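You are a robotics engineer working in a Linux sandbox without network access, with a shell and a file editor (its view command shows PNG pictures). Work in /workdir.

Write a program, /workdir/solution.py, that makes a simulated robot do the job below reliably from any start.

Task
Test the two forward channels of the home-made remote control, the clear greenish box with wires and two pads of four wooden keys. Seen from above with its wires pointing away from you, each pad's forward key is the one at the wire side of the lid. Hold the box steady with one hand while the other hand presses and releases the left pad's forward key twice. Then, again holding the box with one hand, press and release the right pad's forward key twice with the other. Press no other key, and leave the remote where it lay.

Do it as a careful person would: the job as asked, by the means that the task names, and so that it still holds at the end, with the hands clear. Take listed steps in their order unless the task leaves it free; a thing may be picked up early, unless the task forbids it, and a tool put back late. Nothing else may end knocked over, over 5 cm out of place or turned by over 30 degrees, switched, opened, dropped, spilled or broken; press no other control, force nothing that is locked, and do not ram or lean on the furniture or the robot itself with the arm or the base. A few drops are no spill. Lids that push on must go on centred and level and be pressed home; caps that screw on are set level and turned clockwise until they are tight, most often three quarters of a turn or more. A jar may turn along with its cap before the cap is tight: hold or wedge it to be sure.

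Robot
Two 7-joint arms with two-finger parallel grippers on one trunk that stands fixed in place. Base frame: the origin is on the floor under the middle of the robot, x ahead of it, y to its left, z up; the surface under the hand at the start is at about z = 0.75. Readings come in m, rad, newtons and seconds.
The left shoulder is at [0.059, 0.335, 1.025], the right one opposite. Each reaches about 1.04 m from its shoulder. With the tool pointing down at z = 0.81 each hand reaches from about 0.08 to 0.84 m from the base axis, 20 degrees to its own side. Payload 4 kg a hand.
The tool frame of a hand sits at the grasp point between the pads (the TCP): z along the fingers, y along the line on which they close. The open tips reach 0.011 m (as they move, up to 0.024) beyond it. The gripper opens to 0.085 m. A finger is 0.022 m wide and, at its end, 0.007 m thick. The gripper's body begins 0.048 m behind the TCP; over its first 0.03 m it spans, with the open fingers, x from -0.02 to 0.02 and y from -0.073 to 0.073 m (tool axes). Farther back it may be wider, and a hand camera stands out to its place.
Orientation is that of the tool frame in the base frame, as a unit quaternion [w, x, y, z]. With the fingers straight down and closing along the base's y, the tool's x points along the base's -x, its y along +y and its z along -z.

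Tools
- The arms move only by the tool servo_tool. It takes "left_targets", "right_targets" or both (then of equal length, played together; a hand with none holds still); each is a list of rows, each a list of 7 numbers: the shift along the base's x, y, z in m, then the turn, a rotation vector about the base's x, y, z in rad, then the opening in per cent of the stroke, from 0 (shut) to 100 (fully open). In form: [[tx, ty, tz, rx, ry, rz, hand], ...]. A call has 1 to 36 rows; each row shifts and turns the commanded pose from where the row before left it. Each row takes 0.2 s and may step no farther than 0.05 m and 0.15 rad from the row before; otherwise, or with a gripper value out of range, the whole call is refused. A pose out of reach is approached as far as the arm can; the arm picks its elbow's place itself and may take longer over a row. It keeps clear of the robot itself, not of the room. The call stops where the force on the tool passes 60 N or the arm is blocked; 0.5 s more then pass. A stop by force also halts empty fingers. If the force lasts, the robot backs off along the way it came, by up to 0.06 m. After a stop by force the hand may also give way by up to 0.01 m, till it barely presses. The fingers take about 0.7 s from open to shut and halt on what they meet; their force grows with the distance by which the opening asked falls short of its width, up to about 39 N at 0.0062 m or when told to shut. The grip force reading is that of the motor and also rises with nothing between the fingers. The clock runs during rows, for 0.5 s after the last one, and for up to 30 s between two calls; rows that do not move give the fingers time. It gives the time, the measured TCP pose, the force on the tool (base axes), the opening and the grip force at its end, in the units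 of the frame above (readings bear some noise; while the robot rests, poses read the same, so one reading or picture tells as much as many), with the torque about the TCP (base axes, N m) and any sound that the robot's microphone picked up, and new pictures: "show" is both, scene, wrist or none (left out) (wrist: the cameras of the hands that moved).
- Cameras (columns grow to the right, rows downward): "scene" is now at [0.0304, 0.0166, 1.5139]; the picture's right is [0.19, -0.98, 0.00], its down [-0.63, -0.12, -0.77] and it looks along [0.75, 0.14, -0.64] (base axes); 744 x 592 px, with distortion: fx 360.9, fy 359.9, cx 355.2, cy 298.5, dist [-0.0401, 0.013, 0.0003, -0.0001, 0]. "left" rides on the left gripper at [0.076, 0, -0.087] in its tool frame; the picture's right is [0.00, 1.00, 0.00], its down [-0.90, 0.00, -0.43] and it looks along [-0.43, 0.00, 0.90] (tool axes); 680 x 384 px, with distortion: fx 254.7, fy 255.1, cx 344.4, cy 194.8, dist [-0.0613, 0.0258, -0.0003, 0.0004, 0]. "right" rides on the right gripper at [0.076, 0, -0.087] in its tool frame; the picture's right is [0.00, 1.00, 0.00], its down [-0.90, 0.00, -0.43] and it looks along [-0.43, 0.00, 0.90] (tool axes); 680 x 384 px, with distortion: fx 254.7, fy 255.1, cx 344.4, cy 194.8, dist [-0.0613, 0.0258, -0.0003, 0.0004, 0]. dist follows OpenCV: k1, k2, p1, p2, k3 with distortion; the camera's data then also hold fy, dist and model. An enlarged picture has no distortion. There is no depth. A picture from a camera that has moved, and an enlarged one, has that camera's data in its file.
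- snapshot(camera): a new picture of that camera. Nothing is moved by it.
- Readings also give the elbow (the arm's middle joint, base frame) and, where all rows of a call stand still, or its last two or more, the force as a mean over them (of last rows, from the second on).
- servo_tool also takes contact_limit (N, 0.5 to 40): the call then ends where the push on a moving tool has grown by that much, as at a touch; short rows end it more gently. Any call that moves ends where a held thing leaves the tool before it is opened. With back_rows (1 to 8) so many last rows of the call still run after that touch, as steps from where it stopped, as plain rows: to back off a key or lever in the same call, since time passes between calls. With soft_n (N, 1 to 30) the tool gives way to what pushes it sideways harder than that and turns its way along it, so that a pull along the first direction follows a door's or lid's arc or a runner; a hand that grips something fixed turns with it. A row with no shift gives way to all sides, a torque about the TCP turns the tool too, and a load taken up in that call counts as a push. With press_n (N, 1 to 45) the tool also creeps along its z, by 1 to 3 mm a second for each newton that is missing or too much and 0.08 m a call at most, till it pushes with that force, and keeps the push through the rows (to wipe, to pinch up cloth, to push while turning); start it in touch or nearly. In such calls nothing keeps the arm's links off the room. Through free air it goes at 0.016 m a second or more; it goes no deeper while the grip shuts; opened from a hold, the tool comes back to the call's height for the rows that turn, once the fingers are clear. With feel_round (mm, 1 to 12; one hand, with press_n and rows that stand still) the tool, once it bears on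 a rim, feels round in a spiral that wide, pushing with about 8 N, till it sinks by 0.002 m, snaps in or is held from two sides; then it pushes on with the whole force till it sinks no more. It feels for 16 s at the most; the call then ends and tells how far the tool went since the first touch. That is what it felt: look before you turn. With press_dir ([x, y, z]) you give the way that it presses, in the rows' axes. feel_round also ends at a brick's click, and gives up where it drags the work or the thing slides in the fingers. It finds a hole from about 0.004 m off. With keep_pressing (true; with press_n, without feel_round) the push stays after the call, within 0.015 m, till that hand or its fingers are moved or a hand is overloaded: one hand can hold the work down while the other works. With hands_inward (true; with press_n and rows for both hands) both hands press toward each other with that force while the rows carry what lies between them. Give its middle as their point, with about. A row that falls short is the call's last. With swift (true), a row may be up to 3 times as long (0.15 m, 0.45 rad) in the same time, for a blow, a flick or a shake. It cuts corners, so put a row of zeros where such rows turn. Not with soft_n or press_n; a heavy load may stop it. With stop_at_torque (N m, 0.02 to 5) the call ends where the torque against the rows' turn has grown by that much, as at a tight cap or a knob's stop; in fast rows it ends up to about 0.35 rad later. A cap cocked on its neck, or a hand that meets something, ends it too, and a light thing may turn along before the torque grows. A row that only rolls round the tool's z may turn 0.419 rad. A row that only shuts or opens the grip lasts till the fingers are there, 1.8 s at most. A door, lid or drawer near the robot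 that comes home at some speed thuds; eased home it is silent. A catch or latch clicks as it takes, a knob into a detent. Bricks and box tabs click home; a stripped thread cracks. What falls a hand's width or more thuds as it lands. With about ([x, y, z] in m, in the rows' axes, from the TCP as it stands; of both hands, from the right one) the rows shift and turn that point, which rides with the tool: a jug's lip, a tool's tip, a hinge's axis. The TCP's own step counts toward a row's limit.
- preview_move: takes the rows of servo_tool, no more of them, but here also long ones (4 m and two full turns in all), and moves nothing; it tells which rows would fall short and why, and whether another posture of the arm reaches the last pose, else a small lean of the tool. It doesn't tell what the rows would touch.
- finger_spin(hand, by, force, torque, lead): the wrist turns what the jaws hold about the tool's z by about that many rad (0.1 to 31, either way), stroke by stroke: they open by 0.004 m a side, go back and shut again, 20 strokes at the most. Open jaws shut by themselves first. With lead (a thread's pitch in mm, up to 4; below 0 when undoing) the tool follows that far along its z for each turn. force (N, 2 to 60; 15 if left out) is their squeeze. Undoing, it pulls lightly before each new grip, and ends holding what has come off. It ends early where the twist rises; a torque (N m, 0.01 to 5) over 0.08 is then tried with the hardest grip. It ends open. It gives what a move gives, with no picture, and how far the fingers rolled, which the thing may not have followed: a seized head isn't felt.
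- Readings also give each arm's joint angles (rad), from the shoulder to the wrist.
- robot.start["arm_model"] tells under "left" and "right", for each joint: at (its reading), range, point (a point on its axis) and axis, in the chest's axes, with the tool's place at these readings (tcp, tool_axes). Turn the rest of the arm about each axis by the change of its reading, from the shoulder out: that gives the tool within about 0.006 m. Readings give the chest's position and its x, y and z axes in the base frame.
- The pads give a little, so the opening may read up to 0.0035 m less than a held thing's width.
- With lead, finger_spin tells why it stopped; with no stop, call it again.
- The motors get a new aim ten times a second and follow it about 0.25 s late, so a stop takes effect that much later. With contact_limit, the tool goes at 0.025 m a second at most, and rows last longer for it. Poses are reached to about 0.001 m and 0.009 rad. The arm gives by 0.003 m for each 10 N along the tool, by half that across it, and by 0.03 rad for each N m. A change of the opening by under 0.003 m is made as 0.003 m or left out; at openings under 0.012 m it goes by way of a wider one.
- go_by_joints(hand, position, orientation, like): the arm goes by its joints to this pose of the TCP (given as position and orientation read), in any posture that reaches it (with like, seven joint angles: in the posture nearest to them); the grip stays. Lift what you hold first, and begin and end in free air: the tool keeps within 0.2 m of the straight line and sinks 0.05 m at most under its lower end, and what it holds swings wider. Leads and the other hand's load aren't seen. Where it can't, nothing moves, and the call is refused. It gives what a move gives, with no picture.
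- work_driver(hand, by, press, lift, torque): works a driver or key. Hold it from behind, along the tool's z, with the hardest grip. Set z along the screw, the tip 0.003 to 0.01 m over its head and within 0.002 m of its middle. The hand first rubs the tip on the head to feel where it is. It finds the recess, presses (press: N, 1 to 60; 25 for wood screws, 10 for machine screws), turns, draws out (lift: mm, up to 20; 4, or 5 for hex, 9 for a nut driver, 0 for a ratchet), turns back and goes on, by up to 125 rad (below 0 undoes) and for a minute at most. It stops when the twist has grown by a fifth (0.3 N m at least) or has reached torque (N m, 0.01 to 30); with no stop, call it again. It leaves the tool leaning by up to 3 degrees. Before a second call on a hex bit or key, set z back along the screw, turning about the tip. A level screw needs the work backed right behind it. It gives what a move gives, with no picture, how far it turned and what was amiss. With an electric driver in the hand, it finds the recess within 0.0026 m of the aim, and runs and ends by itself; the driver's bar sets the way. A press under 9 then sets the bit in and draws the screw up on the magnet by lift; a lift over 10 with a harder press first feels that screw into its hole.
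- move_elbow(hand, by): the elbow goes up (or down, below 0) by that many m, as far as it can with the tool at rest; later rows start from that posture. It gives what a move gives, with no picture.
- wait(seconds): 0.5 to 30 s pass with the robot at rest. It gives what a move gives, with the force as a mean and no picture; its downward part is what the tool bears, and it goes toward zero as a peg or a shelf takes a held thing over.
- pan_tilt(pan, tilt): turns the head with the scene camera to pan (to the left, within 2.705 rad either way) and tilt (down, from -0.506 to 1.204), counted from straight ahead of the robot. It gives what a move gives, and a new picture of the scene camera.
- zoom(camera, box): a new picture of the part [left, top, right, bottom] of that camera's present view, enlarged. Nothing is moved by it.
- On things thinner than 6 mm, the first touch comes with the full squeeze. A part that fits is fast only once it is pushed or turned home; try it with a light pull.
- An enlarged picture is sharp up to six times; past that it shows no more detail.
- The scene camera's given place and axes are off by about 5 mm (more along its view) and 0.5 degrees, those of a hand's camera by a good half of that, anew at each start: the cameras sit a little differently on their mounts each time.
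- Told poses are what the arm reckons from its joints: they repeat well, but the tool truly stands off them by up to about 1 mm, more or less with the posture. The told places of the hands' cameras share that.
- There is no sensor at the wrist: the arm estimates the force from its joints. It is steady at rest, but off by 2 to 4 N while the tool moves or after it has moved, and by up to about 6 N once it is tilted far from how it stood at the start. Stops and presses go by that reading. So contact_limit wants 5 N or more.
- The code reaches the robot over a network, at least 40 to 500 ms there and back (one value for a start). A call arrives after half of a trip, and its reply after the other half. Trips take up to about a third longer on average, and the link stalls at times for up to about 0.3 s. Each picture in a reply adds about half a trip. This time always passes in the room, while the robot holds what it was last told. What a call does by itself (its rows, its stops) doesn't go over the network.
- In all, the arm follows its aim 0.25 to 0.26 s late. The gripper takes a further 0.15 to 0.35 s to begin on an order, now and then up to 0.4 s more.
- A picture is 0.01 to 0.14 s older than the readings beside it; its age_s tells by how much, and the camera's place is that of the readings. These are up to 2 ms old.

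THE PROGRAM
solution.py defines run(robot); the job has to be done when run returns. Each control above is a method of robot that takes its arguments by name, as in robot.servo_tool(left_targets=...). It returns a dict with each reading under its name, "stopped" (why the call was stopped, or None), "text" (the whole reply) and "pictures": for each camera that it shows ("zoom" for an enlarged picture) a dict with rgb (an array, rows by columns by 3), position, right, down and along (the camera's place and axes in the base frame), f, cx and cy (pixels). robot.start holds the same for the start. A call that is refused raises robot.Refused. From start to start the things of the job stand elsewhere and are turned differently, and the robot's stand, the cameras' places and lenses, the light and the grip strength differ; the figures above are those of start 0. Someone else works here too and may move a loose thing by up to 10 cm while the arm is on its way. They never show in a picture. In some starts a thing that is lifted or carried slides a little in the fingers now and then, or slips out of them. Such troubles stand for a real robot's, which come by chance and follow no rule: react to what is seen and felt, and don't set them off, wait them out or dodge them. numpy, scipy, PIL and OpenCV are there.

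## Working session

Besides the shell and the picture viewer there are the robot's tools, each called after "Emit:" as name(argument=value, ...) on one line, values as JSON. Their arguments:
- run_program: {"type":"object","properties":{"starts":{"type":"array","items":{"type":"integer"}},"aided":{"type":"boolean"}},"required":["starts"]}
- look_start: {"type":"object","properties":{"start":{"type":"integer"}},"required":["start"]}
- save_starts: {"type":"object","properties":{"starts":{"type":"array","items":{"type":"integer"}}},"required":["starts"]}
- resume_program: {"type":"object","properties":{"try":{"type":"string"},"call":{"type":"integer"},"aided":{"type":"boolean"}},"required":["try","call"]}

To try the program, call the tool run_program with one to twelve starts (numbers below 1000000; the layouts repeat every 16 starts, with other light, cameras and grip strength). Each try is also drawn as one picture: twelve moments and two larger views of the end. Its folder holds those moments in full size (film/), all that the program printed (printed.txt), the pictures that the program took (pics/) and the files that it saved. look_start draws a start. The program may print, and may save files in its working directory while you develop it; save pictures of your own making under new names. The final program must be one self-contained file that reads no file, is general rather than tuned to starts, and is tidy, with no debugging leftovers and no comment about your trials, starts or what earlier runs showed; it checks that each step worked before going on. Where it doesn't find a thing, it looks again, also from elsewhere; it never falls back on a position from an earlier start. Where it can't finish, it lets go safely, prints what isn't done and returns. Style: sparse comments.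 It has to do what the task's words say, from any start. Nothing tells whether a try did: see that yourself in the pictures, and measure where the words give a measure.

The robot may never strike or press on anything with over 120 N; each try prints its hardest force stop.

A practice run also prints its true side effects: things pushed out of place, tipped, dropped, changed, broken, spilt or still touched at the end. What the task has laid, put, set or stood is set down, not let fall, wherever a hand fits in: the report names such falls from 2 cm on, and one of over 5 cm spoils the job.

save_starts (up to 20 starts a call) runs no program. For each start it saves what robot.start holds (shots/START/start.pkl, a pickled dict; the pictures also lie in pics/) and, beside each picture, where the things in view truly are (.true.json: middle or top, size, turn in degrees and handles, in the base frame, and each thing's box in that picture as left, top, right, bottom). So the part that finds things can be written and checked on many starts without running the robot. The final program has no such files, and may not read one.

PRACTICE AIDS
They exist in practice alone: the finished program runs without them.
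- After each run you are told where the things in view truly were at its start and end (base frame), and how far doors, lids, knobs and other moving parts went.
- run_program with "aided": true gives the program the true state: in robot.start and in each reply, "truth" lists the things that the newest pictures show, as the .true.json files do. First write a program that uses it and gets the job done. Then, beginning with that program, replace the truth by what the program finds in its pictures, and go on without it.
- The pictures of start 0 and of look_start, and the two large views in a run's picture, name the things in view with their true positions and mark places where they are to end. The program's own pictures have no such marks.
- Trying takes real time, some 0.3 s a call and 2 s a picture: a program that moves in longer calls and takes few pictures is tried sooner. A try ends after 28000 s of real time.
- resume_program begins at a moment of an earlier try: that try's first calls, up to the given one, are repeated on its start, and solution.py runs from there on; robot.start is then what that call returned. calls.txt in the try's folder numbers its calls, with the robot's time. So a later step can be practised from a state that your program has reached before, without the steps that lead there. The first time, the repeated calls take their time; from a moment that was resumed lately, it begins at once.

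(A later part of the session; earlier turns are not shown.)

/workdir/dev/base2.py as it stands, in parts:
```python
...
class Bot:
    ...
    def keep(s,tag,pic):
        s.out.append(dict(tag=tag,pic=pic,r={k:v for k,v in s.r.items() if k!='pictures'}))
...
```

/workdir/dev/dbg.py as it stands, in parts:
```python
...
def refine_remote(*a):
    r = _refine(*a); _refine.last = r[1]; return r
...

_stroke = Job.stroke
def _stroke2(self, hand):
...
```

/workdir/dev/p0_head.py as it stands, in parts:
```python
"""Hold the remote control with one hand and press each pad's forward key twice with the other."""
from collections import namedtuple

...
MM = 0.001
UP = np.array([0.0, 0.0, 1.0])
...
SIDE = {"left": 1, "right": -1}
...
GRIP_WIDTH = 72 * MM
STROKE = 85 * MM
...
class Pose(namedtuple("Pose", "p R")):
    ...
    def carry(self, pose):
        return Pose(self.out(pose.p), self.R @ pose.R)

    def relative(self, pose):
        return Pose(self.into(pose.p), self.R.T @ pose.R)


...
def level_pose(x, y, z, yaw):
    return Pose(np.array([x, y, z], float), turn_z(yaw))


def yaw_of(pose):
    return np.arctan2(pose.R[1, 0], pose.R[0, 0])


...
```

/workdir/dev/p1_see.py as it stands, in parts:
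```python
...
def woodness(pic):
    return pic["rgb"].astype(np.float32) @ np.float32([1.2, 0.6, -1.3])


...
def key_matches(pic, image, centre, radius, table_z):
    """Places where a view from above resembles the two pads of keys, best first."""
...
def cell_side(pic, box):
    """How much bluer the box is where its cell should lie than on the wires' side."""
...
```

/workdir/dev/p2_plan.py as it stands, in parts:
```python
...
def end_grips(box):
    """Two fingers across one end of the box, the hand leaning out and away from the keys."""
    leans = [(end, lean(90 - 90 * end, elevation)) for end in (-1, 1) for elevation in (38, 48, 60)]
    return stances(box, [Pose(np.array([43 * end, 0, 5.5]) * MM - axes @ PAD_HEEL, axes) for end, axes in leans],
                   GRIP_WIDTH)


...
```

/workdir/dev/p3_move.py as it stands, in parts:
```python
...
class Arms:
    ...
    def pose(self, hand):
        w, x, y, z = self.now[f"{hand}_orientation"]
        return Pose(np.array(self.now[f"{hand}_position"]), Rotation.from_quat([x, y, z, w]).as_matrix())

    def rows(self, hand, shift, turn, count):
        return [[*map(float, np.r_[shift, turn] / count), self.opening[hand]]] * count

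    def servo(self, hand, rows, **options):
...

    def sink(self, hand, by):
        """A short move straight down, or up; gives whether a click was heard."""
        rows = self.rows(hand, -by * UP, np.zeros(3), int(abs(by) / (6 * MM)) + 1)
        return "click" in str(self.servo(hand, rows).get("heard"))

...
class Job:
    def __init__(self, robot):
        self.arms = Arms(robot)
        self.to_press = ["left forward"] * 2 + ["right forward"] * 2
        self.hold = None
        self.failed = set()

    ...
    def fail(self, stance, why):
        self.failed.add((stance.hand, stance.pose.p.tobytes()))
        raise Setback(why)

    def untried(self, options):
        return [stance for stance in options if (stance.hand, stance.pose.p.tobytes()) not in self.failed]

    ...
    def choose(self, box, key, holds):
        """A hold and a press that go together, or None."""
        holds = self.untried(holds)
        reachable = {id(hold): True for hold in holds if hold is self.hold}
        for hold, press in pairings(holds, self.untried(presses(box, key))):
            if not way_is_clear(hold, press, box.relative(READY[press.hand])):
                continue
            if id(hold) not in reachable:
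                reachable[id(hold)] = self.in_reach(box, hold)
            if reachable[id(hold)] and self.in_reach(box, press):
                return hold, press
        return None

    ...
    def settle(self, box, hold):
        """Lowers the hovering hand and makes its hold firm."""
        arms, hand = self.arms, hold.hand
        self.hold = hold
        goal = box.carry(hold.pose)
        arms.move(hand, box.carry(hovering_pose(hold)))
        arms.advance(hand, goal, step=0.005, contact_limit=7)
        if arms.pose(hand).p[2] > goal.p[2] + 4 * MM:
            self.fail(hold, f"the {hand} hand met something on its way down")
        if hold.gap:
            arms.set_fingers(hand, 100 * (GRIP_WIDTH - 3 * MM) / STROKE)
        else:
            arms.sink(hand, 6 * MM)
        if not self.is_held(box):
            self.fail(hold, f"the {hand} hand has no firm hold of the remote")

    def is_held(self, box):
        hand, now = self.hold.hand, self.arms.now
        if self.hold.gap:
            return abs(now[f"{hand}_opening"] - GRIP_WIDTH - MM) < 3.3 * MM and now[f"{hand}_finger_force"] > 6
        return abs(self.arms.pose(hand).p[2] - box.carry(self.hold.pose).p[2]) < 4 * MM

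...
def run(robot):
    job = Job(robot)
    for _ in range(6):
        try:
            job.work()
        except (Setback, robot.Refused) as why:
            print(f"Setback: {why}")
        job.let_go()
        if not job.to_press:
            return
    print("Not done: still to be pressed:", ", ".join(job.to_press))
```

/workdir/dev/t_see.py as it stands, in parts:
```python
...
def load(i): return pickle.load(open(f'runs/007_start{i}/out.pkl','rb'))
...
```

Emit:
resume_program(try="012_start2", call=58, aided=true)

```text
start 2: the program ran to its end; ended at 522 s after 202 calls; force stops 0; side effects: remote is still touched; remote lid is still touched; picture: runs/015_start2/film.png
truly, at the start (base frame, m): remote control middle [0.805, -0.005, 0.76], turned 3.0 degrees; left pad forward key middle [0.772, 0.012, 0.775], slid to -0.0 (shut 0.0, open 0.002); right pad forward key middle [0.838, 0.017, 0.775], slid to -0.0 (shut 0.0, open 0.002); far small motor middle [0.811, 0.088, 0.758], turned -178.0 degrees; blue and red wire middle [0.832, 0.108, 0.753]; green and black wire middle [0.832, 0.106, 0.754]; far gear motor middle [0.83, 0.098, 0.755], turned 174.0 degrees; remote control lid middle [0.804, -0.007, 0.77], turned to -0.0 degrees (shut 0.0, open 125.0); green and black wire middle [0.846, 0.142, 0.753]; blue and red wire middle [0.848, 0.141, 0.753]; right pad inner key middle [0.826, 0.003, 0.775], slid to -0.0 (shut 0.0, open 0.002); lithium cell middle [0.806, -0.027, 0.759], turned 3.0 degrees; right pad reverse key middle [0.839, -0.01, 0.775], slid to -0.0 (shut 0.0, open 0.002); right pad outer key middle [0.851, 0.004, 0.775], slid to -0.0 (shut 0.0, open 0.002); near small motor middle [0.872, 0.041, 0.758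], turned -174.0 degrees; spare motor middle [0.835, -0.311, 0.758], turned -30.0 degrees
truly, at the end (base frame, m): remote control middle [0.807, -0.001, 0.76], turned 2.0 degrees; left pad forward key middle [0.774, 0.017, 0.775], slid to -0.0 (shut 0.0, open 0.002); right pad forward key middle [0.841, 0.021, 0.775], slid to -0.0 (shut 0.0, open 0.002); left pad outer key middle [0.76, 0.004, 0.775], slid to -0.0 (shut 0.0, open 0.002); left pad reverse key middle [0.775, -0.01, 0.775], slid to -0.0 (shut 0.0, open 0.002); left pad inner key middle [0.788, 0.003, 0.775], slid to -0.0 (shut 0.0, open 0.002); remote control lid middle [0.806, -0.003, 0.77], turned to -0.0 degrees (shut 0.0, open 125.0); lithium cell middle [0.808, -0.023, 0.759], turned 2.0 degrees; right pad inner key middle [0.829, 0.006, 0.775], slid to -0.0 (shut 0.0, open 0.002); right pad reverse key middle [0.841, -0.007, 0.775], slid to -0.0 (shut 0.0, open 0.002); far small motor flag middle [0.811, 0.083, 0.758], turned to -0.0 degrees (shut 0.0, open 360.0); far small motor middle [0.811, 0.088, 0.758], turned -178.0 degrees; right pad outer key middle [0.854, 0.007, 0.775], slid to -0.0 (shut 0.0, open 0.002); far gear motor flag middle [0.828, 0.075, 0.755], turned to -0.0 degrees (shut 0.0, open 360.0); far gear motor middle [0.83, 0.098, 0.755], turned 174.0 degrees; near small motor middle [0.872, 0.041, 0.758], turned -174.0 degrees
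truly, parts that move: left pad forward key slides from 0 (shut) to 2 (open) mm: -0 at the start, -0 to 1.5 on the way, -0 at the end; right pad forward key slides from 0 (shut) to 2 (open) mm: -0 at the start, -0 to -0 on the way, -0 at the end; remote control lid turns from 0 (shut) to 125 (open) degrees: -0 at the start, -0 to -0 on the way, -0 at the end; right pad inner key slides from 0 (shut) to 2 (open) mm: -0 at the start, -0 to -0 on the way, -0 at the end; right pad reverse key slides from 0 (shut) to 2 (open) mm: -0 at the start, -0 to -0 on the way, -0 at the end; right pad outer key slides from 0 (shut) to 2 (open) mm: -0 at the start, -0 to -0 on the way, -0 at the end; left pad outer key slides from 0 (shut) to 2 (open) mm: -0 at the start, -0 to -0 on the way, -0 at the end; left pad reverse key slides from 0 (shut) to 2 (open) mm: -0 at the start, -0 to -0 on the way, -0 at the end
0.7 20 20 20 20 20 20 20 20 20 20 20 20 20 20 20 20 20 20 20 20
1.2 20 20 20 20 20 20 20 20 20 20 20 20 20 20 20 20 20 20 20 20
2 20 20 20 20 20 40 40 20 20 20 20 20 20 20 20 20 40 20 20 20
3 20 20 20 20 20 20 20 20 20 40 20 20 20 20 40 20 20 20 20 20
4.5 20 20 20 20 20 20 20 20 20 20 20 40 40 20 20 20 20 40 20 20
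```

Emit:
resume_program(try="012_start7", call=34, aided=true)

```text
start 7: the program ran to its end; ended at 504 s after 202 calls; force stops 0; side effects: remote is still touched; remote lid is still touched; picture: runs/016_start7/film.png
truly, at the start (base frame, m): remote control middle [0.835, 0.096, 0.76], turned -110.0 degrees; left pad forward key middle [0.864, 0.119, 0.775], slid to -0.0 (shut 0.0, open 0.002); right pad forward key middle [0.842, 0.057, 0.775], slid to -0.0 (shut 0.0, open 0.002); right pad outer key middle [0.824, 0.05, 0.775], slid to -0.0 (shut 0.0, open 0.002); right pad reverse key middle [0.816, 0.067, 0.775], slid to -0.0 (shut 0.0, open 0.002); near gear motor middle [0.847, -0.005, 0.755], turned 90.0 degrees; lithium cell middle [0.826, -0.265, 0.761], turned -89.0 degrees; near small motor middle [0.85, 0.016, 0.758], turned 72.0 degrees; right pad inner key middle [0.833, 0.073, 0.775], slid to -0.0 (shut 0.0, open 0.002); lithium cell middle [0.814, 0.104, 0.759], turned -110.0 degrees; remote control lid middle [0.833, 0.098, 0.77], turned to -0.0 degrees (shut 0.0, open 125.0); cell tray middle [0.85, -0.265, 0.757], turned -90.0 degrees; spare motor middle [0.785, -0.361, 0.758], turned -30.0 degrees; left pad inner key middle [0.846, 0.112, 0.775], slid to -0.0 (shut 0.0, open 0.002); lithium cell middle [0.874, -0.265, 0.761], turned -89.0 degrees; left pad reverse key middle [0.839, 0.129, 0.775], slid to -0.0 (shut 0.0, open 0.002)
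truly, at the end (base frame, m): remote control middle [0.837, 0.097, 0.76], turned -110.0 degrees; left pad forward key middle [0.866, 0.12, 0.775], slid to -0.0 (shut 0.0, open 0.002); right pad forward key middle [0.844, 0.057, 0.775], slid to -0.0 (shut 0.0, open 0.002); right pad outer key middle [0.827, 0.05, 0.775], slid to -0.0 (shut 0.0, open 0.002); right pad reverse key middle [0.819, 0.067, 0.775], slid to -0.0 (shut 0.0, open 0.002); right pad inner key middle [0.836, 0.074, 0.775], slid to -0.0 (shut 0.0, open 0.002); left pad outer key middle [0.859, 0.138, 0.775], slid to -0.0 (shut 0.0, open 0.002); left pad inner key middle [0.848, 0.112, 0.775], slid to -0.0 (shut 0.0, open 0.002); left pad reverse key middle [0.841, 0.13, 0.775], slid to -0.0 (shut 0.0, open 0.002); left pad forward switch plunger middle [0.866, 0.12, 0.764], slid to -0.0 (shut 0.0, open 0.001); near small motor flag middle [0.845, 0.017, 0.758], turned to -0.0 degrees (shut 0.0, open 360.0); near small motor middle [0.85, 0.016, 0.758], turned 72.0 degrees; left pad outer switch plunger middle [0.859, 0.136, 0.764], slid to -0.0 (shut 0.0, open 0.001); left pad inner switch plunger middle [0.848, 0.112, 0.764], slid to -0.0 (shut 0.0, open 0.001); left pad reverse switch plunger middle [0.841, 0.129, 0.764], slid to -0.0 (shut 0.0, open 0.001); remote control lid middle [0.836, 0.098, 0.77], turned to -0.0 degrees (shut 0.0, open 125.0)
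truly, parts that move: left pad forward key slides from 0 (shut) to 2 (open) mm: -0 at the start, -0 to 1.5 on the way, -0 at the end; right pad forward key slides from 0 (shut) to 2 (open) mm: -0 at the start, -0 to -0 on the way, -0 at the end; right pad outer key slides from 0 (shut) to 2 (open) mm: -0 at the start, -0 to -0 on the way, -0 at the end; right pad reverse key slides from 0 (shut) to 2 (open) mm: -0 at the start, -0 to -0 on the way, -0 at the end; right pad inner key slides from 0 (shut) to 2 (open) mm: -0 at the start, -0 to -0 on the way, -0 at the end; remote control lid turns from 0 (shut) to 125 (open) degrees: -0 at the start, -0 to -0 on the way, -0 at the end; left pad inner key slides from 0 (shut) to 2 (open) mm: -0 at the start, -0 to -0 on the way, -0 at the end; left pad reverse key slides from 0 (shut) to 2 (open) mm: -0 at the start, -0 to -0 on the way, -0 at the end
0.7 20 20 20 20 20 20 20 20 20 20 20 20 20 20 20 20 20 20 20 20
1.2 20 20 20 20 20 20 20 20 20 20 40 20 20 20 20 20 20 20 20 20
2 20 20 20 20 20 20 20 20 20 20 20 20 20 20 20 20 20 20 20 20
3 22 20 20 22 42 20 20 20 20 20 20 22 30 20 20 20 20 20 22 20
4.5 20 20 20 40 40 40 20 20 20 20 20 20 40 20 20 40 40 20 40 22
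```

Emit:
resume_program(try="012_start9", call=53, aided=true)

```text
start 9: the program ran to its end; ended at 461 s after 202 calls; force stops 0; side effects: remote is still touched; remote lid is still touched; picture: runs/017_start9/film.png
truly, at the start (base frame, m): remote control middle [0.817, 0.026, 0.76], turned 174.0 degrees; right pad forward key middle [0.78, 0.009, 0.775], slid to -0.0 (shut 0.0, open 0.002); craft stick offcut middle [0.775, 0.302, 0.751], turned 10.0 degrees; craft stick middle [0.84, 0.266, 0.751], turned -82.0 degrees; green and black wire middle [0.752, -0.112, 0.753]; blue and red wire middle [0.751, -0.111, 0.753]; spare motor middle [0.785, -0.41, 0.758], turned -30.0 degrees; cardboard plate middle [0.85, 0.39, 0.751], turned -86.0 degrees; lithium cell middle [0.826, -0.315, 0.761], turned -89.0 degrees; craft stick middle [0.854, 0.239, 0.751], turned -87.0 degrees; craft stick middle [0.847, 0.212, 0.751], turned -80.0 degrees; craft stick middle [0.84, 0.185, 0.751], turned -87.0 degrees; blue and red wire middle [0.772, -0.082, 0.753]; cell tray middle [0.85, -0.315, 0.757], turned -90.0 degrees; green and black wire middle [0.772, -0.079, 0.754]; far gear motor middle [0.775, -0.071, 0.755], turned -15.0 degrees
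truly, at the end (base frame, m): remote control middle [0.817, 0.025, 0.76], turned 175.0 degrees; left pad forward key middle [0.847, 0.003, 0.775], slid to -0.0 (shut 0.0, open 0.002); right pad forward key middle [0.781, 0.008, 0.775], slid to -0.0 (shut 0.0, open 0.002); right pad outer key middle [0.77, 0.024, 0.775], slid to -0.0 (shut 0.0, open 0.002); right pad reverse key middle [0.784, 0.036, 0.775], slid to -0.0 (shut 0.0, open 0.002); right pad inner key middle [0.795, 0.021, 0.775], slid to -0.0 (shut 0.0, open 0.002); near small motor flag middle [0.743, -0.004, 0.758], turned to -0.0 degrees (shut 0.0, open 360.0); near small motor middle [0.743, -0.009, 0.758], turned -3.0 degrees; remote control lid middle [0.818, 0.027, 0.77], turned to -0.0 degrees (shut 0.0, open 125.0); lithium cell middle [0.819, 0.047, 0.759], turned 175.0 degrees; near gear motor flag middle [0.717, 0.011, 0.755], turned to 1121.3 degrees (shut 0.0, open 360.0); left pad inner key middle [0.835, 0.019, 0.775], slid to -0.0 (shut 0.0, open 0.002); near gear motor middle [0.722, -0.011, 0.755], turned 15.0 degrees; far gear motor flag middle [0.781, -0.049, 0.755], turned to 93529.6 degrees (shut 0.0, open 360.0); far small motor flag middle [0.796, -0.059, 0.758], turned to -0.0 degrees (shut 0.0, open 360.0); far small motor middle [0.796, -0.064, 0.758], turned -7.0 degrees
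truly, parts that move: right pad forward key slides from 0 (shut) to 2 (open) mm: -0 at the start, -0 to 1.5 on the way, -0 at the end; right pad outer key slides from 0 (shut) to 2 (open) mm: -0 at the start, -0 to -0 on the way, -0 at the end; right pad reverse key slides from 0 (shut) to 2 (open) mm: -0 at the start, -0 to -0 on the way, -0 at the end; right pad inner key slides from 0 (shut) to 2 (open) mm: -0 at the start, -0 to -0 on the way, -0 at the end; remote control lid turns from 0 (shut) to 125 (open) degrees: -0 at the start, -0 to 0.1 on the way, -0 at the end; near small motor flag turns from 0 (shut) to 360 (open) degrees: -0 at the start, -0 to -0 on the way, -0 at the end; left pad inner key slides from 0 (shut) to 2 (open) mm: -0 at the start, -0 to -0 on the way, -0 at the end; near gear motor flag turns from 0 (shut) to 360 (open) degrees: 0 at the start, 0 to 1121.3 on the way, 1121.3 at the end
0.7 20 20 20 20 20 20 20 20 20 20 20 20 20 20 20 20 20 20 20 20
1.2 20 20 20 20 20 20 20 20 20 20 20 20 20 20 20 20 20 20 20 20
2 20 20 20 20 20 20 20 20 20 20 20 20 20 20 20 20 20 20 20 20
3 20 20 20 20 20 20 20 20 20 20 20 20 20 20 20 20 20 20 20 20
4.5 20 20 20 20 20 20 20 20 20 20 20 20 20 20 20 20 20 20 20 20
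```

```bash
cd /workdir; cat > /tmp/exp1.py <<'E'


def run(robot):
    hand = min(SIDE, key=lambda h: robot.wait(seconds=0.5)[h + "_opening"])
    rng = np.random.default_rng(2)
    def go(total, n):
        r = robot.servo_tool(**{hand + "_targets": [[0, 0, -total / n * MM, 0, 0, 0, 0]] * n})
        return str(r.get('heard')).count('click')
    at = 5.0
    for step, up in ((0.35, 0.7), (0.6, 1.2), (0.9, 1.8)):
        out = []
        for i in range(60):
            depth = rng.uniform(4.5, 6.); top = rng.uniform(2.5, 4.5)
            a = go(at + depth, max(1, round((at + depth) / step))); b = go(-(top + depth), max(1, round((top + depth) / up))); at = top
            out.append(f"{a}{b}")
        print(step, up, {o: out.count(o) for o in set(out)})
E
cat dev/p0_head.py /tmp/exp1.py > solution.py
```

```text
(no output)
```

Emit:
resume_program(try="012_start7", call=34, aided=true)

```text
start 7: the program ran to its end; ended at 1250 s after 362 calls; force stops 0; side effects: remote is still touched; remote lid is still touched; picture: runs/018_start7/film.png
truly, at the start (base frame, m): remote control middle [0.835, 0.096, 0.76], turned -110.0 degrees; left pad forward key middle [0.864, 0.119, 0.775], slid to -0.0 (shut 0.0, open 0.002); right pad forward key middle [0.842, 0.057, 0.775], slid to -0.0 (shut 0.0, open 0.002); right pad outer key middle [0.824, 0.05, 0.775], slid to -0.0 (shut 0.0, open 0.002); right pad reverse key middle [0.816, 0.067, 0.775], slid to -0.0 (shut 0.0, open 0.002); near gear motor middle [0.847, -0.005, 0.755], turned 90.0 degrees; lithium cell middle [0.826, -0.265, 0.761], turned -89.0 degrees; near small motor middle [0.85, 0.016, 0.758], turned 72.0 degrees; right pad inner key middle [0.833, 0.073, 0.775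], slid to -0.0 (shut 0.0, open 0.002); lithium cell middle [0.814, 0.104, 0.759], turned -110.0 degrees; remote control lid middle [0.833, 0.098, 0.77], turned to -0.0 degrees (shut 0.0, open 125.0); cell tray middle [0.85, -0.265, 0.757], turned -90.0 degrees; spare motor middle [0.785, -0.361, 0.758], turned -30.0 degrees; left pad inner key middle [0.846, 0.112, 0.775], slid to -0.0 (shut 0.0, open 0.002); lithium cell middle [0.874, -0.265, 0.761], turned -89.0 degrees; left pad reverse key middle [0.839, 0.129, 0.775], slid to -0.0 (shut 0.0, open 0.002)
truly, at the end (base frame, m): remote control middle [0.837, 0.097, 0.76], turned -110.0 degrees; left pad forward key middle [0.866, 0.12, 0.775], slid to -0.0 (shut 0.0, open 0.002); right pad forward key middle [0.844, 0.057, 0.775], slid to -0.0 (shut 0.0, open 0.002); right pad outer key middle [0.827, 0.051, 0.775], slid to -0.0 (shut 0.0, open 0.002); right pad reverse key middle [0.819, 0.067, 0.775], slid to -0.0 (shut 0.0, open 0.002); right pad inner key middle [0.836, 0.074, 0.775], slid to -0.0 (shut 0.0, open 0.002); left pad outer key middle [0.859, 0.138, 0.775], slid to -0.0 (shut 0.0, open 0.002); left pad inner key middle [0.848, 0.112, 0.775], slid to -0.0 (shut 0.0, open 0.002); left pad reverse key middle [0.841, 0.13, 0.775], slid to -0.0 (shut 0.0, open 0.002); near small motor flag middle [0.845, 0.017, 0.758], turned to -0.0 degrees (shut 0.0, open 360.0); near small motor middle [0.85, 0.016, 0.758], turned 72.0 degrees; left pad forward switch plunger middle [0.866, 0.12, 0.764], slid to -0.0 (shut 0.0, open 0.001); left pad outer switch plunger middle [0.859, 0.136, 0.764], slid to -0.0 (shut 0.0, open 0.001); left pad inner switch plunger middle [0.848, 0.112, 0.764], slid to -0.0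 (shut 0.0, open 0.001); left pad reverse switch plunger middle [0.841, 0.13, 0.764], slid to -0.0 (shut 0.0, open 0.001); remote control lid middle [0.836, 0.098, 0.77], turned to -0.0 degrees (shut 0.0, open 125.0)
truly, parts that move: left pad forward key slides from 0 (shut) to 2 (open) mm: -0 at the start, -0 to 1.5 on the way, -0 at the end; right pad forward key slides from 0 (shut) to 2 (open) mm: -0 at the start, -0 to -0 on the way, -0 at the end; right pad outer key slides from 0 (shut) to 2 (open) mm: -0 at the start, -0 to -0 on the way, -0 at the end; right pad reverse key slides from 0 (shut) to 2 (open) mm: -0 at the start, -0 to -0 on the way, -0 at the end; right pad inner key slides from 0 (shut) to 2 (open) mm: -0 at the start, -0 to -0 on the way, -0 at the end; remote control lid turns from 0 (shut) to 125 (open) degrees: -0 at the start, -0 to -0 on the way, -0 at the end; left pad inner key slides from 0 (shut) to 2 (open) mm: -0 at the start, -0 to -0 on the way, -0 at the end; left pad reverse key slides from 0 (shut) to 2 (open) mm: -0 at the start, -0 to -0 on the way, -0 at the end
0.35 0.7 {'40': 1, '20': 45, '00': 14}
0.6 1.2 {'02': 6, '20': 36, '00': 17, '22': 1}
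0.9 1.8 {'02': 7, '20': 9, '00': 44}
```

```bash
cd /workdir; cat > /tmp/exp1.py <<'E'


def run(robot):
    def go(step, n):
        r = robot.servo_tool(left_targets=[[0, 0, step * MM, 0, 0, 0, 0]] * n)
        print(step, n, round(step * n, 2), np.round(np.array(r["left_position"]) * 1000, 1), r["left_wrist_force"], r.get("heard"), r["t"])
    go(0, 1); go(0.34, 36); go(0.34, 36); go(-0.68, 36); go(0.26, 36); go(-0.78, 12)
    for i in range(4):
        go(-0.6, 18); go(1.2, 9)
E
cat dev/p0_head.py /tmp/exp1.py > solution.py
```

```text
(no output)
```

Emit:
resume_program(try="012_start7", call=34, aided=true)

```text
start 7: the program ran to its end; ended at 125 s after 14 calls; force stops 0; side effects: remote is still touched; remote lid is still touched; picture: runs/019_start7/film.png
truly, at the start (base frame, m): remote control middle [0.835, 0.096, 0.76], turned -110.0 degrees; left pad forward key middle [0.864, 0.119, 0.775], slid to -0.0 (shut 0.0, open 0.002); right pad forward key middle [0.842, 0.057, 0.775], slid to -0.0 (shut 0.0, open 0.002); right pad outer key middle [0.824, 0.05, 0.775], slid to -0.0 (shut 0.0, open 0.002); right pad reverse key middle [0.816, 0.067, 0.775], slid to -0.0 (shut 0.0, open 0.002); near gear motor middle [0.847, -0.005, 0.755], turned 90.0 degrees; lithium cell middle [0.826, -0.265, 0.761], turned -89.0 degrees; near small motor middle [0.85, 0.016, 0.758], turned 72.0 degrees; right pad inner key middle [0.833, 0.073, 0.775], slid to -0.0 (shut 0.0, open 0.002); lithium cell middle [0.814, 0.104, 0.759], turned -110.0 degrees; remote control lid middle [0.833, 0.098, 0.77], turned to -0.0 degrees (shut 0.0, open 125.0); cell tray middle [0.85, -0.265, 0.757], turned -90.0 degrees; spare motor middle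 [0.785, -0.361, 0.758], turned -30.0 degrees; left pad inner key middle [0.846, 0.112, 0.775], slid to -0.0 (shut 0.0, open 0.002); lithium cell middle [0.874, -0.265, 0.761], turned -89.0 degrees; left pad reverse key middle [0.839, 0.129, 0.775], slid to -0.0 (shut 0.0, open 0.002)
truly, at the end (base frame, m): remote control middle [0.836, 0.097, 0.76], turned -110.0 degrees; left pad forward key middle [0.865, 0.12, 0.775], slid to -0.0 (shut 0.0, open 0.002); right pad forward key middle [0.844, 0.057, 0.775], slid to -0.0 (shut 0.0, open 0.002); right pad outer key middle [0.826, 0.051, 0.775], slid to -0.0 (shut 0.0, open 0.002); right pad reverse key middle [0.818, 0.068, 0.775], slid to -0.0 (shut 0.0, open 0.002); right pad inner key middle [0.835, 0.074, 0.775], slid to -0.0 (shut 0.0, open 0.002); left pad outer key middle [0.858, 0.138, 0.775], slid to -0.0 (shut 0.0, open 0.002); left pad inner key middle [0.847, 0.113, 0.775], slid to -0.0 (shut 0.0, open 0.002); left pad reverse key middle [0.84, 0.13, 0.775], slid to -0.0 (shut 0.0, open 0.002); left pad forward switch plunger middle [0.865, 0.12, 0.764], slid to -0.0 (shut 0.0, open 0.001); left pad outer switch plunger middle [0.858, 0.137, 0.764], slid to -0.0 (shut 0.0, open 0.001); left pad inner switch plunger middle [0.847, 0.113, 0.764], slid to -0.0 (shut 0.0, open 0.001); near small motor flag middle [0.845, 0.017, 0.758], turned to -0.0 degrees (shut 0.0, open 360.0); left pad reverse switch plunger middle [0.84, 0.13, 0.764], slid to -0.0 (shut 0.0, open 0.001); near small motor middle [0.85, 0.016, 0.758], turned 72.0 degrees; remote control lid middle [0.835, 0.098, 0.77], turned to 0.0 degrees (shut 0.0, open 125.0)
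truly, parts that move: left pad forward key slides from 0 (shut) to 2 (open) mm: -0 at the start, -0 to 1.5 on the way, -0 at the end; right pad forward key slides from 0 (shut) to 2 (open) mm: -0 at the start, -0 to -0 on the way, -0 at the end; right pad outer key slides from 0 (shut) to 2 (open) mm: -0 at the start, -0 to -0 on the way, -0 at the end; right pad reverse key slides from 0 (shut) to 2 (open) mm: -0 at the start, -0 to -0 on the way, -0 at the end; right pad inner key slides from 0 (shut) to 2 (open) mm: -0 at the start, -0 to -0 on the way, -0 at the end; remote control lid turns from 0 (shut) to 125 (open) degrees: -0 at the start, -0 to -0 on the way, 0 at the end; left pad inner key slides from 0 (shut) to 2 (open) mm: -0 at the start, -0 to -0 on the way, -0 at the end; left pad reverse key slides from 0 (shut) to 2 (open) mm: -0 at the start, -0 to -0 on the way, -0 at the end
0 1 0 [861.6 122.3 806.6] [-0.1, -1.7, 0.7] None 61.6
0.34 36 12.24 [862.1 122.3 817.4] [-0.6, -0.5, -0.1] None 69.6
0.34 36 12.24 [862.  122.2 828. ] [-1.0, -1.0, 0.5] None 77.6
-0.68 36 -24.48 [861.4 122.  803.1] [1.5, -0.8, 1.9] None 85.7
0.26 36 9.36 [861.8 122.  814. ] [1.1, -1.6, -0.1] None 93.7
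-0.78 12 -9.36 [861.9 122.4 803.6] [-0.8, -1.4, 0.2] None 96.9
-0.6 18 -10.8 [862.5 122.1 801.1] [-2.8, 0.0, 9.0] click, click 101.3
1.2 9 10.8 [861.4 122.2 803.5] [-0.2, 0.0, -0.3] None 104.0
-0.6 18 -10.8 [862.5 122.3 801.1] [-2.2, 0.7, 8.6] click, click 108.4
1.2 9 10.8 [861.4 122.7 803.2] [0.0, 0.2, 0.3] None 111.1
-0.6 18 -10.8 [862.4 122.2 801.2] [-2.8, 0.4, 9.1] click, click 115.5
1.2 9 10.8 [861.6 122.4 803.3] [0.6, -1.1, 0.2] None 118.1
-0.6 18 -10.8 [862.8 122.2 801.3] [-1.8, 0.3, 9.2] click, click 122.5
1.2 9 10.8 [861.6 122.9 803.7] [0.0, -0.8, 1.2] None 125.3
```

```bash
cd /workdir; cat > /tmp/exp1.py <<'E'


def run(robot):
    def show(r): print(r["t"], r["right_position"], r["right_wrist_force"], r["right_opening"], r["right_finger_force"], [t["centre"] for t in r["truth"] if t["name"] == "remote control"])
    show(robot.start)
    show(robot.wait(seconds=0.5)); show(robot.wait(seconds=1.5))
    show(robot.servo_tool(right_targets=[[0, 0, 0, 0, 0, 0, 77.6]] * 3, show="wrist"))
    show(robot.wait(seconds=0.5))
E
cat dev/p0_head.py /tmp/exp1.py > solution.py
```

```text
(no output)
```

Emit:
resume_program(try="012_start2", call=24, aided=true)

```text
start 2: the program ran to its end; ended at 48 s after 4 calls; force stops 0; side effects: remote is still touched; remote lid is still touched; picture: runs/020_start2/film.png
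truly, at the start (base frame, m): remote control middle [0.805, -0.005, 0.76], turned 3.0 degrees; left pad forward key middle [0.772, 0.012, 0.775], slid to -0.0 (shut 0.0, open 0.002); right pad forward key middle [0.838, 0.017, 0.775], slid to -0.0 (shut 0.0, open 0.002); far small motor middle [0.811, 0.088, 0.758], turned -178.0 degrees; blue and red wire middle [0.832, 0.108, 0.753]; green and black wire middle [0.832, 0.106, 0.754]; far gear motor middle [0.83, 0.098, 0.755], turned 174.0 degrees; remote control lid middle [0.804, -0.007, 0.77], turned to -0.0 degrees (shut 0.0, open 125.0); green and black wire middle [0.846, 0.142, 0.753]; blue and red wire middle [0.848, 0.141, 0.753]; right pad inner key middle [0.826, 0.003, 0.775], slid to -0.0 (shut 0.0, open 0.002); lithium cell middle [0.806, -0.027, 0.759], turned 3.0 degrees; right pad reverse key middle [0.839, -0.01, 0.775], slid to -0.0 (shut 0.0, open 0.002); right pad outer key middle [0.851, 0.004, 0.775], slid to -0.0 (shut 0.0, open 0.002); near small motor middle [0.872, 0.041, 0.758], turned -174.0 degrees; spare motor middle [0.835, -0.311, 0.758], turned -30.0 degrees
truly, at the end (base frame, m): remote control middle [0.806, -0.003, 0.76], turned 3.0 degrees; left pad forward key middle [0.773, 0.014, 0.775], slid to -0.0 (shut 0.0, open 0.002); right pad forward key middle [0.839, 0.019, 0.775], slid to -0.0 (shut 0.0, open 0.002); left pad outer key middle [0.759, 0.001, 0.775], slid to -0.0 (shut 0.0, open 0.002); left pad reverse key middle [0.774, -0.012, 0.775], slid to -0.0 (shut 0.0, open 0.002); left pad inner key middle [0.787, 0.001, 0.775], slid to -0.0 (shut 0.0, open 0.002); remote control lid middle [0.805, -0.005, 0.77], turned to -0.0 degrees (shut 0.0, open 125.0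); lithium cell middle [0.807, -0.025, 0.759], turned 3.0 degrees; right pad inner key middle [0.827, 0.005, 0.775], slid to -0.0 (shut 0.0, open 0.002); right pad reverse key middle [0.84, -0.009, 0.775], slid to -0.0 (shut 0.0, open 0.002); right pad outer key middle [0.852, 0.005, 0.775], slid to -0.0 (shut 0.0, open 0.002); far small motor flag middle [0.811, 0.083, 0.758], turned to -0.0 degrees (shut 0.0, open 360.0); far small motor middle [0.811, 0.088, 0.758], turned -178.0 degrees; far gear motor flag middle [0.828, 0.075, 0.755], turned to -0.0 degrees (shut 0.0, open 360.0); near small motor flag middle [0.873, 0.036, 0.758], turned to -0.0 degrees (shut 0.0, open 360.0); near small motor middle [0.872, 0.041, 0.758], turned -174.0 degrees
truly, parts that move: left pad forward key slides from 0 (shut) to 2 (open) mm: -0 at the start, -0 to -0 on the way, -0 at the end; right pad forward key slides from 0 (shut) to 2 (open) mm: -0 at the start, -0 to -0 on the way, -0 at the end; remote control lid turns from 0 (shut) to 125 (open) degrees: -0 at the start, -0 to -0 on the way, -0 at the end; right pad inner key slides from 0 (shut) to 2 (open) mm: -0 at the start, -0 to -0 on the way, -0 at the end; right pad reverse key slides from 0 (shut) to 2 (open) mm: -0 at the start, -0 to -0 on the way, -0 at the end; right pad outer key slides from 0 (shut) to 2 (open) mm: -0 at the start, -0 to -0 on the way, -0 at the end; left pad outer key slides from 0 (shut) to 2 (open) mm: -0 at the start, -0 to -0 on the way, -0 at the end; left pad reverse key slides from 0 (shut) to 2 (open) mm: -0 at the start, -0 to -0 on the way, -0 at the end
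41.6 [0.7574, -0.0082, 0.7725] [-1.6, 1.6, 1.8] 0.07 1.8 [[0.806, -0.003, 0.76]]
42.9 [0.7574, -0.0081, 0.7725] [-1.5, 1.6, 2.2] 0.07 1.5 [[0.806, -0.003, 0.76]]
45.2 [0.7573, -0.0081, 0.7725] [-1.7, 1.7, 2.2] 0.07 1.8 [[0.806, -0.003, 0.76]]
47.0 [0.7572, -0.0081, 0.7725] [-2.1, 1.8, 1.4] 0.07 18.2 [[0.806, -0.003, 0.76]]
48.3 [0.7572, -0.0081, 0.7725] [-2.1, 1.9, 1.4] 0.07 18.2 [[0.806, -0.003, 0.76]]
```

```bash
cd /workdir; python3 - <<'E'
s=open('/workdir/dev/p3_move.py').read()
def rep(a,b):
    global s
    assert a in s,a
    s=s.replace(a,b)
rep('''        return [[*map(float, np.r_[shift, turn] / count), self.opening[hand]]] * count
''','''        # Rows count in tenths of a millimetre; rounding the running sum keeps the total right.
        reached = np.round(np.linspace(0, np.r_[shift, turn], count + 1), 4)
        return [[*step, self.opening[hand]] for step in np.diff(reached, axis=0).round(4).tolist()]
''')
rep('''    def sink(self, hand, by):
        """A short move straight down, or up; gives whether a click was heard."""
        rows = self.rows(hand, -by * UP, np.zeros(3), int(abs(by) / (6 * MM)) + 1)
''','''    def sink(self, hand, by):
        """Straight down, or up, too gently for a key to bounce; gives whether a click was heard."""
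        rows = self.rows(hand, -by * UP, np.zeros(3), int(abs(by) / (0.6 * MM if by > 0 else 1.2 * MM)) + 1)
''')
rep("100 * (GRIP_WIDTH - 3 * MM) / STROKE","100 * (GRIP_WIDTH - 6 * MM) / STROKE")
rep('abs(now[f"{hand}_opening"] - GRIP_WIDTH - MM) < 3.3 * MM','abs(now[f"{hand}_opening"] - GRIP_WIDTH) < 4 * MM')
rep("self.failed = set()","self.failures = Counter()")
rep("self.failed.add((stance.hand, stance.pose.p.tobytes()))","self.failures[stance.hand, stance.pose.p.tobytes()] += 1")
rep('''    def untried(self, options):
        return [stance for stance in options if (stance.hand, stance.pose.p.tobytes()) not in self.failed]''','''    def worth_trying(self, options):
        return [stance for stance in options if self.failures[stance.hand, stance.pose.p.tobytes()] < 2]''')
s=s.replace("self.untried(","self.worth_trying(")
rep("except (Setback, robot.Refused) as why","except (Setback, robot.Refused, ValueError) as why")
open('/workdir/dev/p3_move.py','w').write(s)
s=open('/workdir/dev/p2_plan.py').read()
rep("np.array([43 * end, 0, 5.5])","np.array([43 * end, -1, 5.5])")
open('/workdir/dev/p2_plan.py','w').write(s)
s=open('/workdir/dev/p0_head.py').read()
rep("from collections import namedtuple","from collections import Counter, namedtuple")
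open('/workdir/dev/p0_head.py','w').write(s)
s=open('/workdir/dev/dbg.py').read()
s=s[:s.index("_stroke = Job.stroke")]
open('/workdir/dev/dbg.py','w').write(s)
E
cat > dev/t_flip.py <<'E'
import pickle,sys,glob
exec(open('dev/p0_head.py').read()+open('dev/p1_see.py').read())
def pics(d):
    for e in pickle.load(open(d+'/keep.pkl','rb')):
        T=[t for t in e['r'].get('truth') or [] if t['name']=='remote control']
        if T and e['n']>6 and 'hover' not in e:
            cam=e['k'].get('camera','scene')
            yield e['n'],e['name'][:4]+'_'+cam[0],list(e['r']['pictures'].values())[0],level_pose(*T[0]['centre'][:2],.75,np.radians(T[0]['yaw']))
if __name__=='__main__':
  for d in sys.argv[1:]:
    out=[]
    for n,tag,pic,tb in pics(d):
        if tag[:4]=='zoom' and tag[-1]!='s' or tag[:3]=='pan': continue
        im=woodness(pic);good=(0,0);flip=(0,0);false=(0,0)
        for m in key_matches(pic,im,tb.p,.33 if tag[-1]=='s' else .12,.75):
            for g in (m,m.carry(level_pose(2.5*MM,12.5*MM,0,np.pi))):
                b,s=refine_remote(pic,im,g,.01);r=tb.relative(b);v=(round(float(s),2),round(float(cell_side(pic,b)),2))
                if np.hypot(*r.p[:2])<.03 and abs(yaw_of(r))<.1: good=max(good,v)
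                elif np.hypot(*r.p[:2])<.04 and abs(yaw_of(r))>3: flip=max(flip,v)
                else: false=max(false,v)
        out.append(f"{tag[-1]} {good[0]}/{good[1]} {flip[0]}/{flip[1]} {false[0]}/{false[1]}")
    print(d,' | '.join(out))
E
python3 dev/t_flip.py runs/008_start0 runs/012_start*
```

```text
runs/008_start0 s 1.0/0.48 0.72/0.03 0.0/0.03 | l 0.97/0.54 0.55/-0.01 0.0/0.04 | l 0.88/0.5 0.52/-0.0 0.0/0.03 | l 1.0/0.55 0.56/-0.02 0.0/0.44 | r 1.0/0.41 0.72/0.07 0.0/0.06 | r 1.0/0.44 0.56/0.0 0.0/0.12 | l 0.88/0.52 0.56/-0.02 0.0/0.03
runs/012_start2 s 1.0/0.42 0.66/0.01 0.0/0.07 | r 0.89/0.37 0.5/-0.02 0.0/0.04 | r 0.95/0.34 0.55/-0.02 0.0/0.06 | r 0.91/0.36 0.56/-0.01 0.0/0.04 | s 0.98/0.43 0.7/0.02 0.0/0.07 | r 0.97/0.39 0.48/-0.01 0.0/0.07 | r 0.95/0.4 0.52/0.01 0.0/0.05 | r 0.88/0.37 0.5/-0.03 0.0/0.08 | l 0.98/0.5 0.72/0.03 0.0/0.09 | l 0.69/0.44 0.41/0.05 0.0/0.06 | r 0.75/0.37 0.42/-0.0 0.0/0.08 | l 0.98/0.5 0.78/0.02 0.0/0.09 | l 0/0 0/0 0.36/0.01 | r 0.81/0.37 0.38/-0.04 0.36/-0.01 | r 0.97/0.43 0.52/-0.01 0.0/0.06
runs/012_start5 s 1.0/0.26 0.77/0.07 0.0/0.06 | l 1.0/0.36 0.55/-0.01 0.0/0.1 | l 1.0/0.37 0.48/-0.02 0.0/0.08 | r 0.98/0.53 0.69/0.11 0.0/0.05 | l 0.92/0.39 0.45/-0.01 0.0/0.08 | r 0/0 0/0 0.39/0.01 | r 1.0/0.48 0.66/0.15 0.0/0.04 | l 0.81/0.39 0.0/0.04 0.0/0.08 | r 0.89/0.48 0.42/0.03 0.0/0.06 | l 0.98/0.36 0.55/-0.03 0.0/0.07
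runs/012_start7 s 1.0/0.35 0.73/-0.02 0.0/0.07 | r 1.0/0.5 0.56/-0.01 0.0/0.06 | r 1.0/0.47 0.53/0.0 0.38/0.05 | r 1.0/0.52 0.52/-0.01 0.0/0.05 | l 0.97/0.44 0.56/-0.0 0.0/0.03 | l 0.0/0.01 0/0 0.0/0.03 | r 0.83/0.47 0.45/-0.02 0.38/0.0 | l 0.97/0.41 0.64/-0.02 0.38/0.03 | l 0/0 0/0 0.42/-0.01 | r 0/0 0/0 0.0/0.06 | r 1.0/0.46 0.53/-0.0 0.0/0.05
runs/012_start9 s 1.0/0.44 0.73/0.08 0.0/0.07 | l 0.97/0.24 0.58/-0.03 0.0/0.07 | l 0.98/0.27 0.5/-0.03 0.28/-0.02 | l 0.97/0.14 0.52/-0.03 0.0/0.08 | r 0.92/0.47 0.69/0.06 0.0/0.03 | l 0.81/0.27 0.47/-0.05 0.0/0.08 | r 0/0 0/0 0.47/0.02 | r 0.89/0.46 0.62/0.05 0.0/0.05 | l 0.7/0.25 0/0 0.0/0.06 | r 0.7/0.45 0.39/0.05 0.36/0.03 | l 0.95/0.29 0.48/-0.02 0.0/0.08
```

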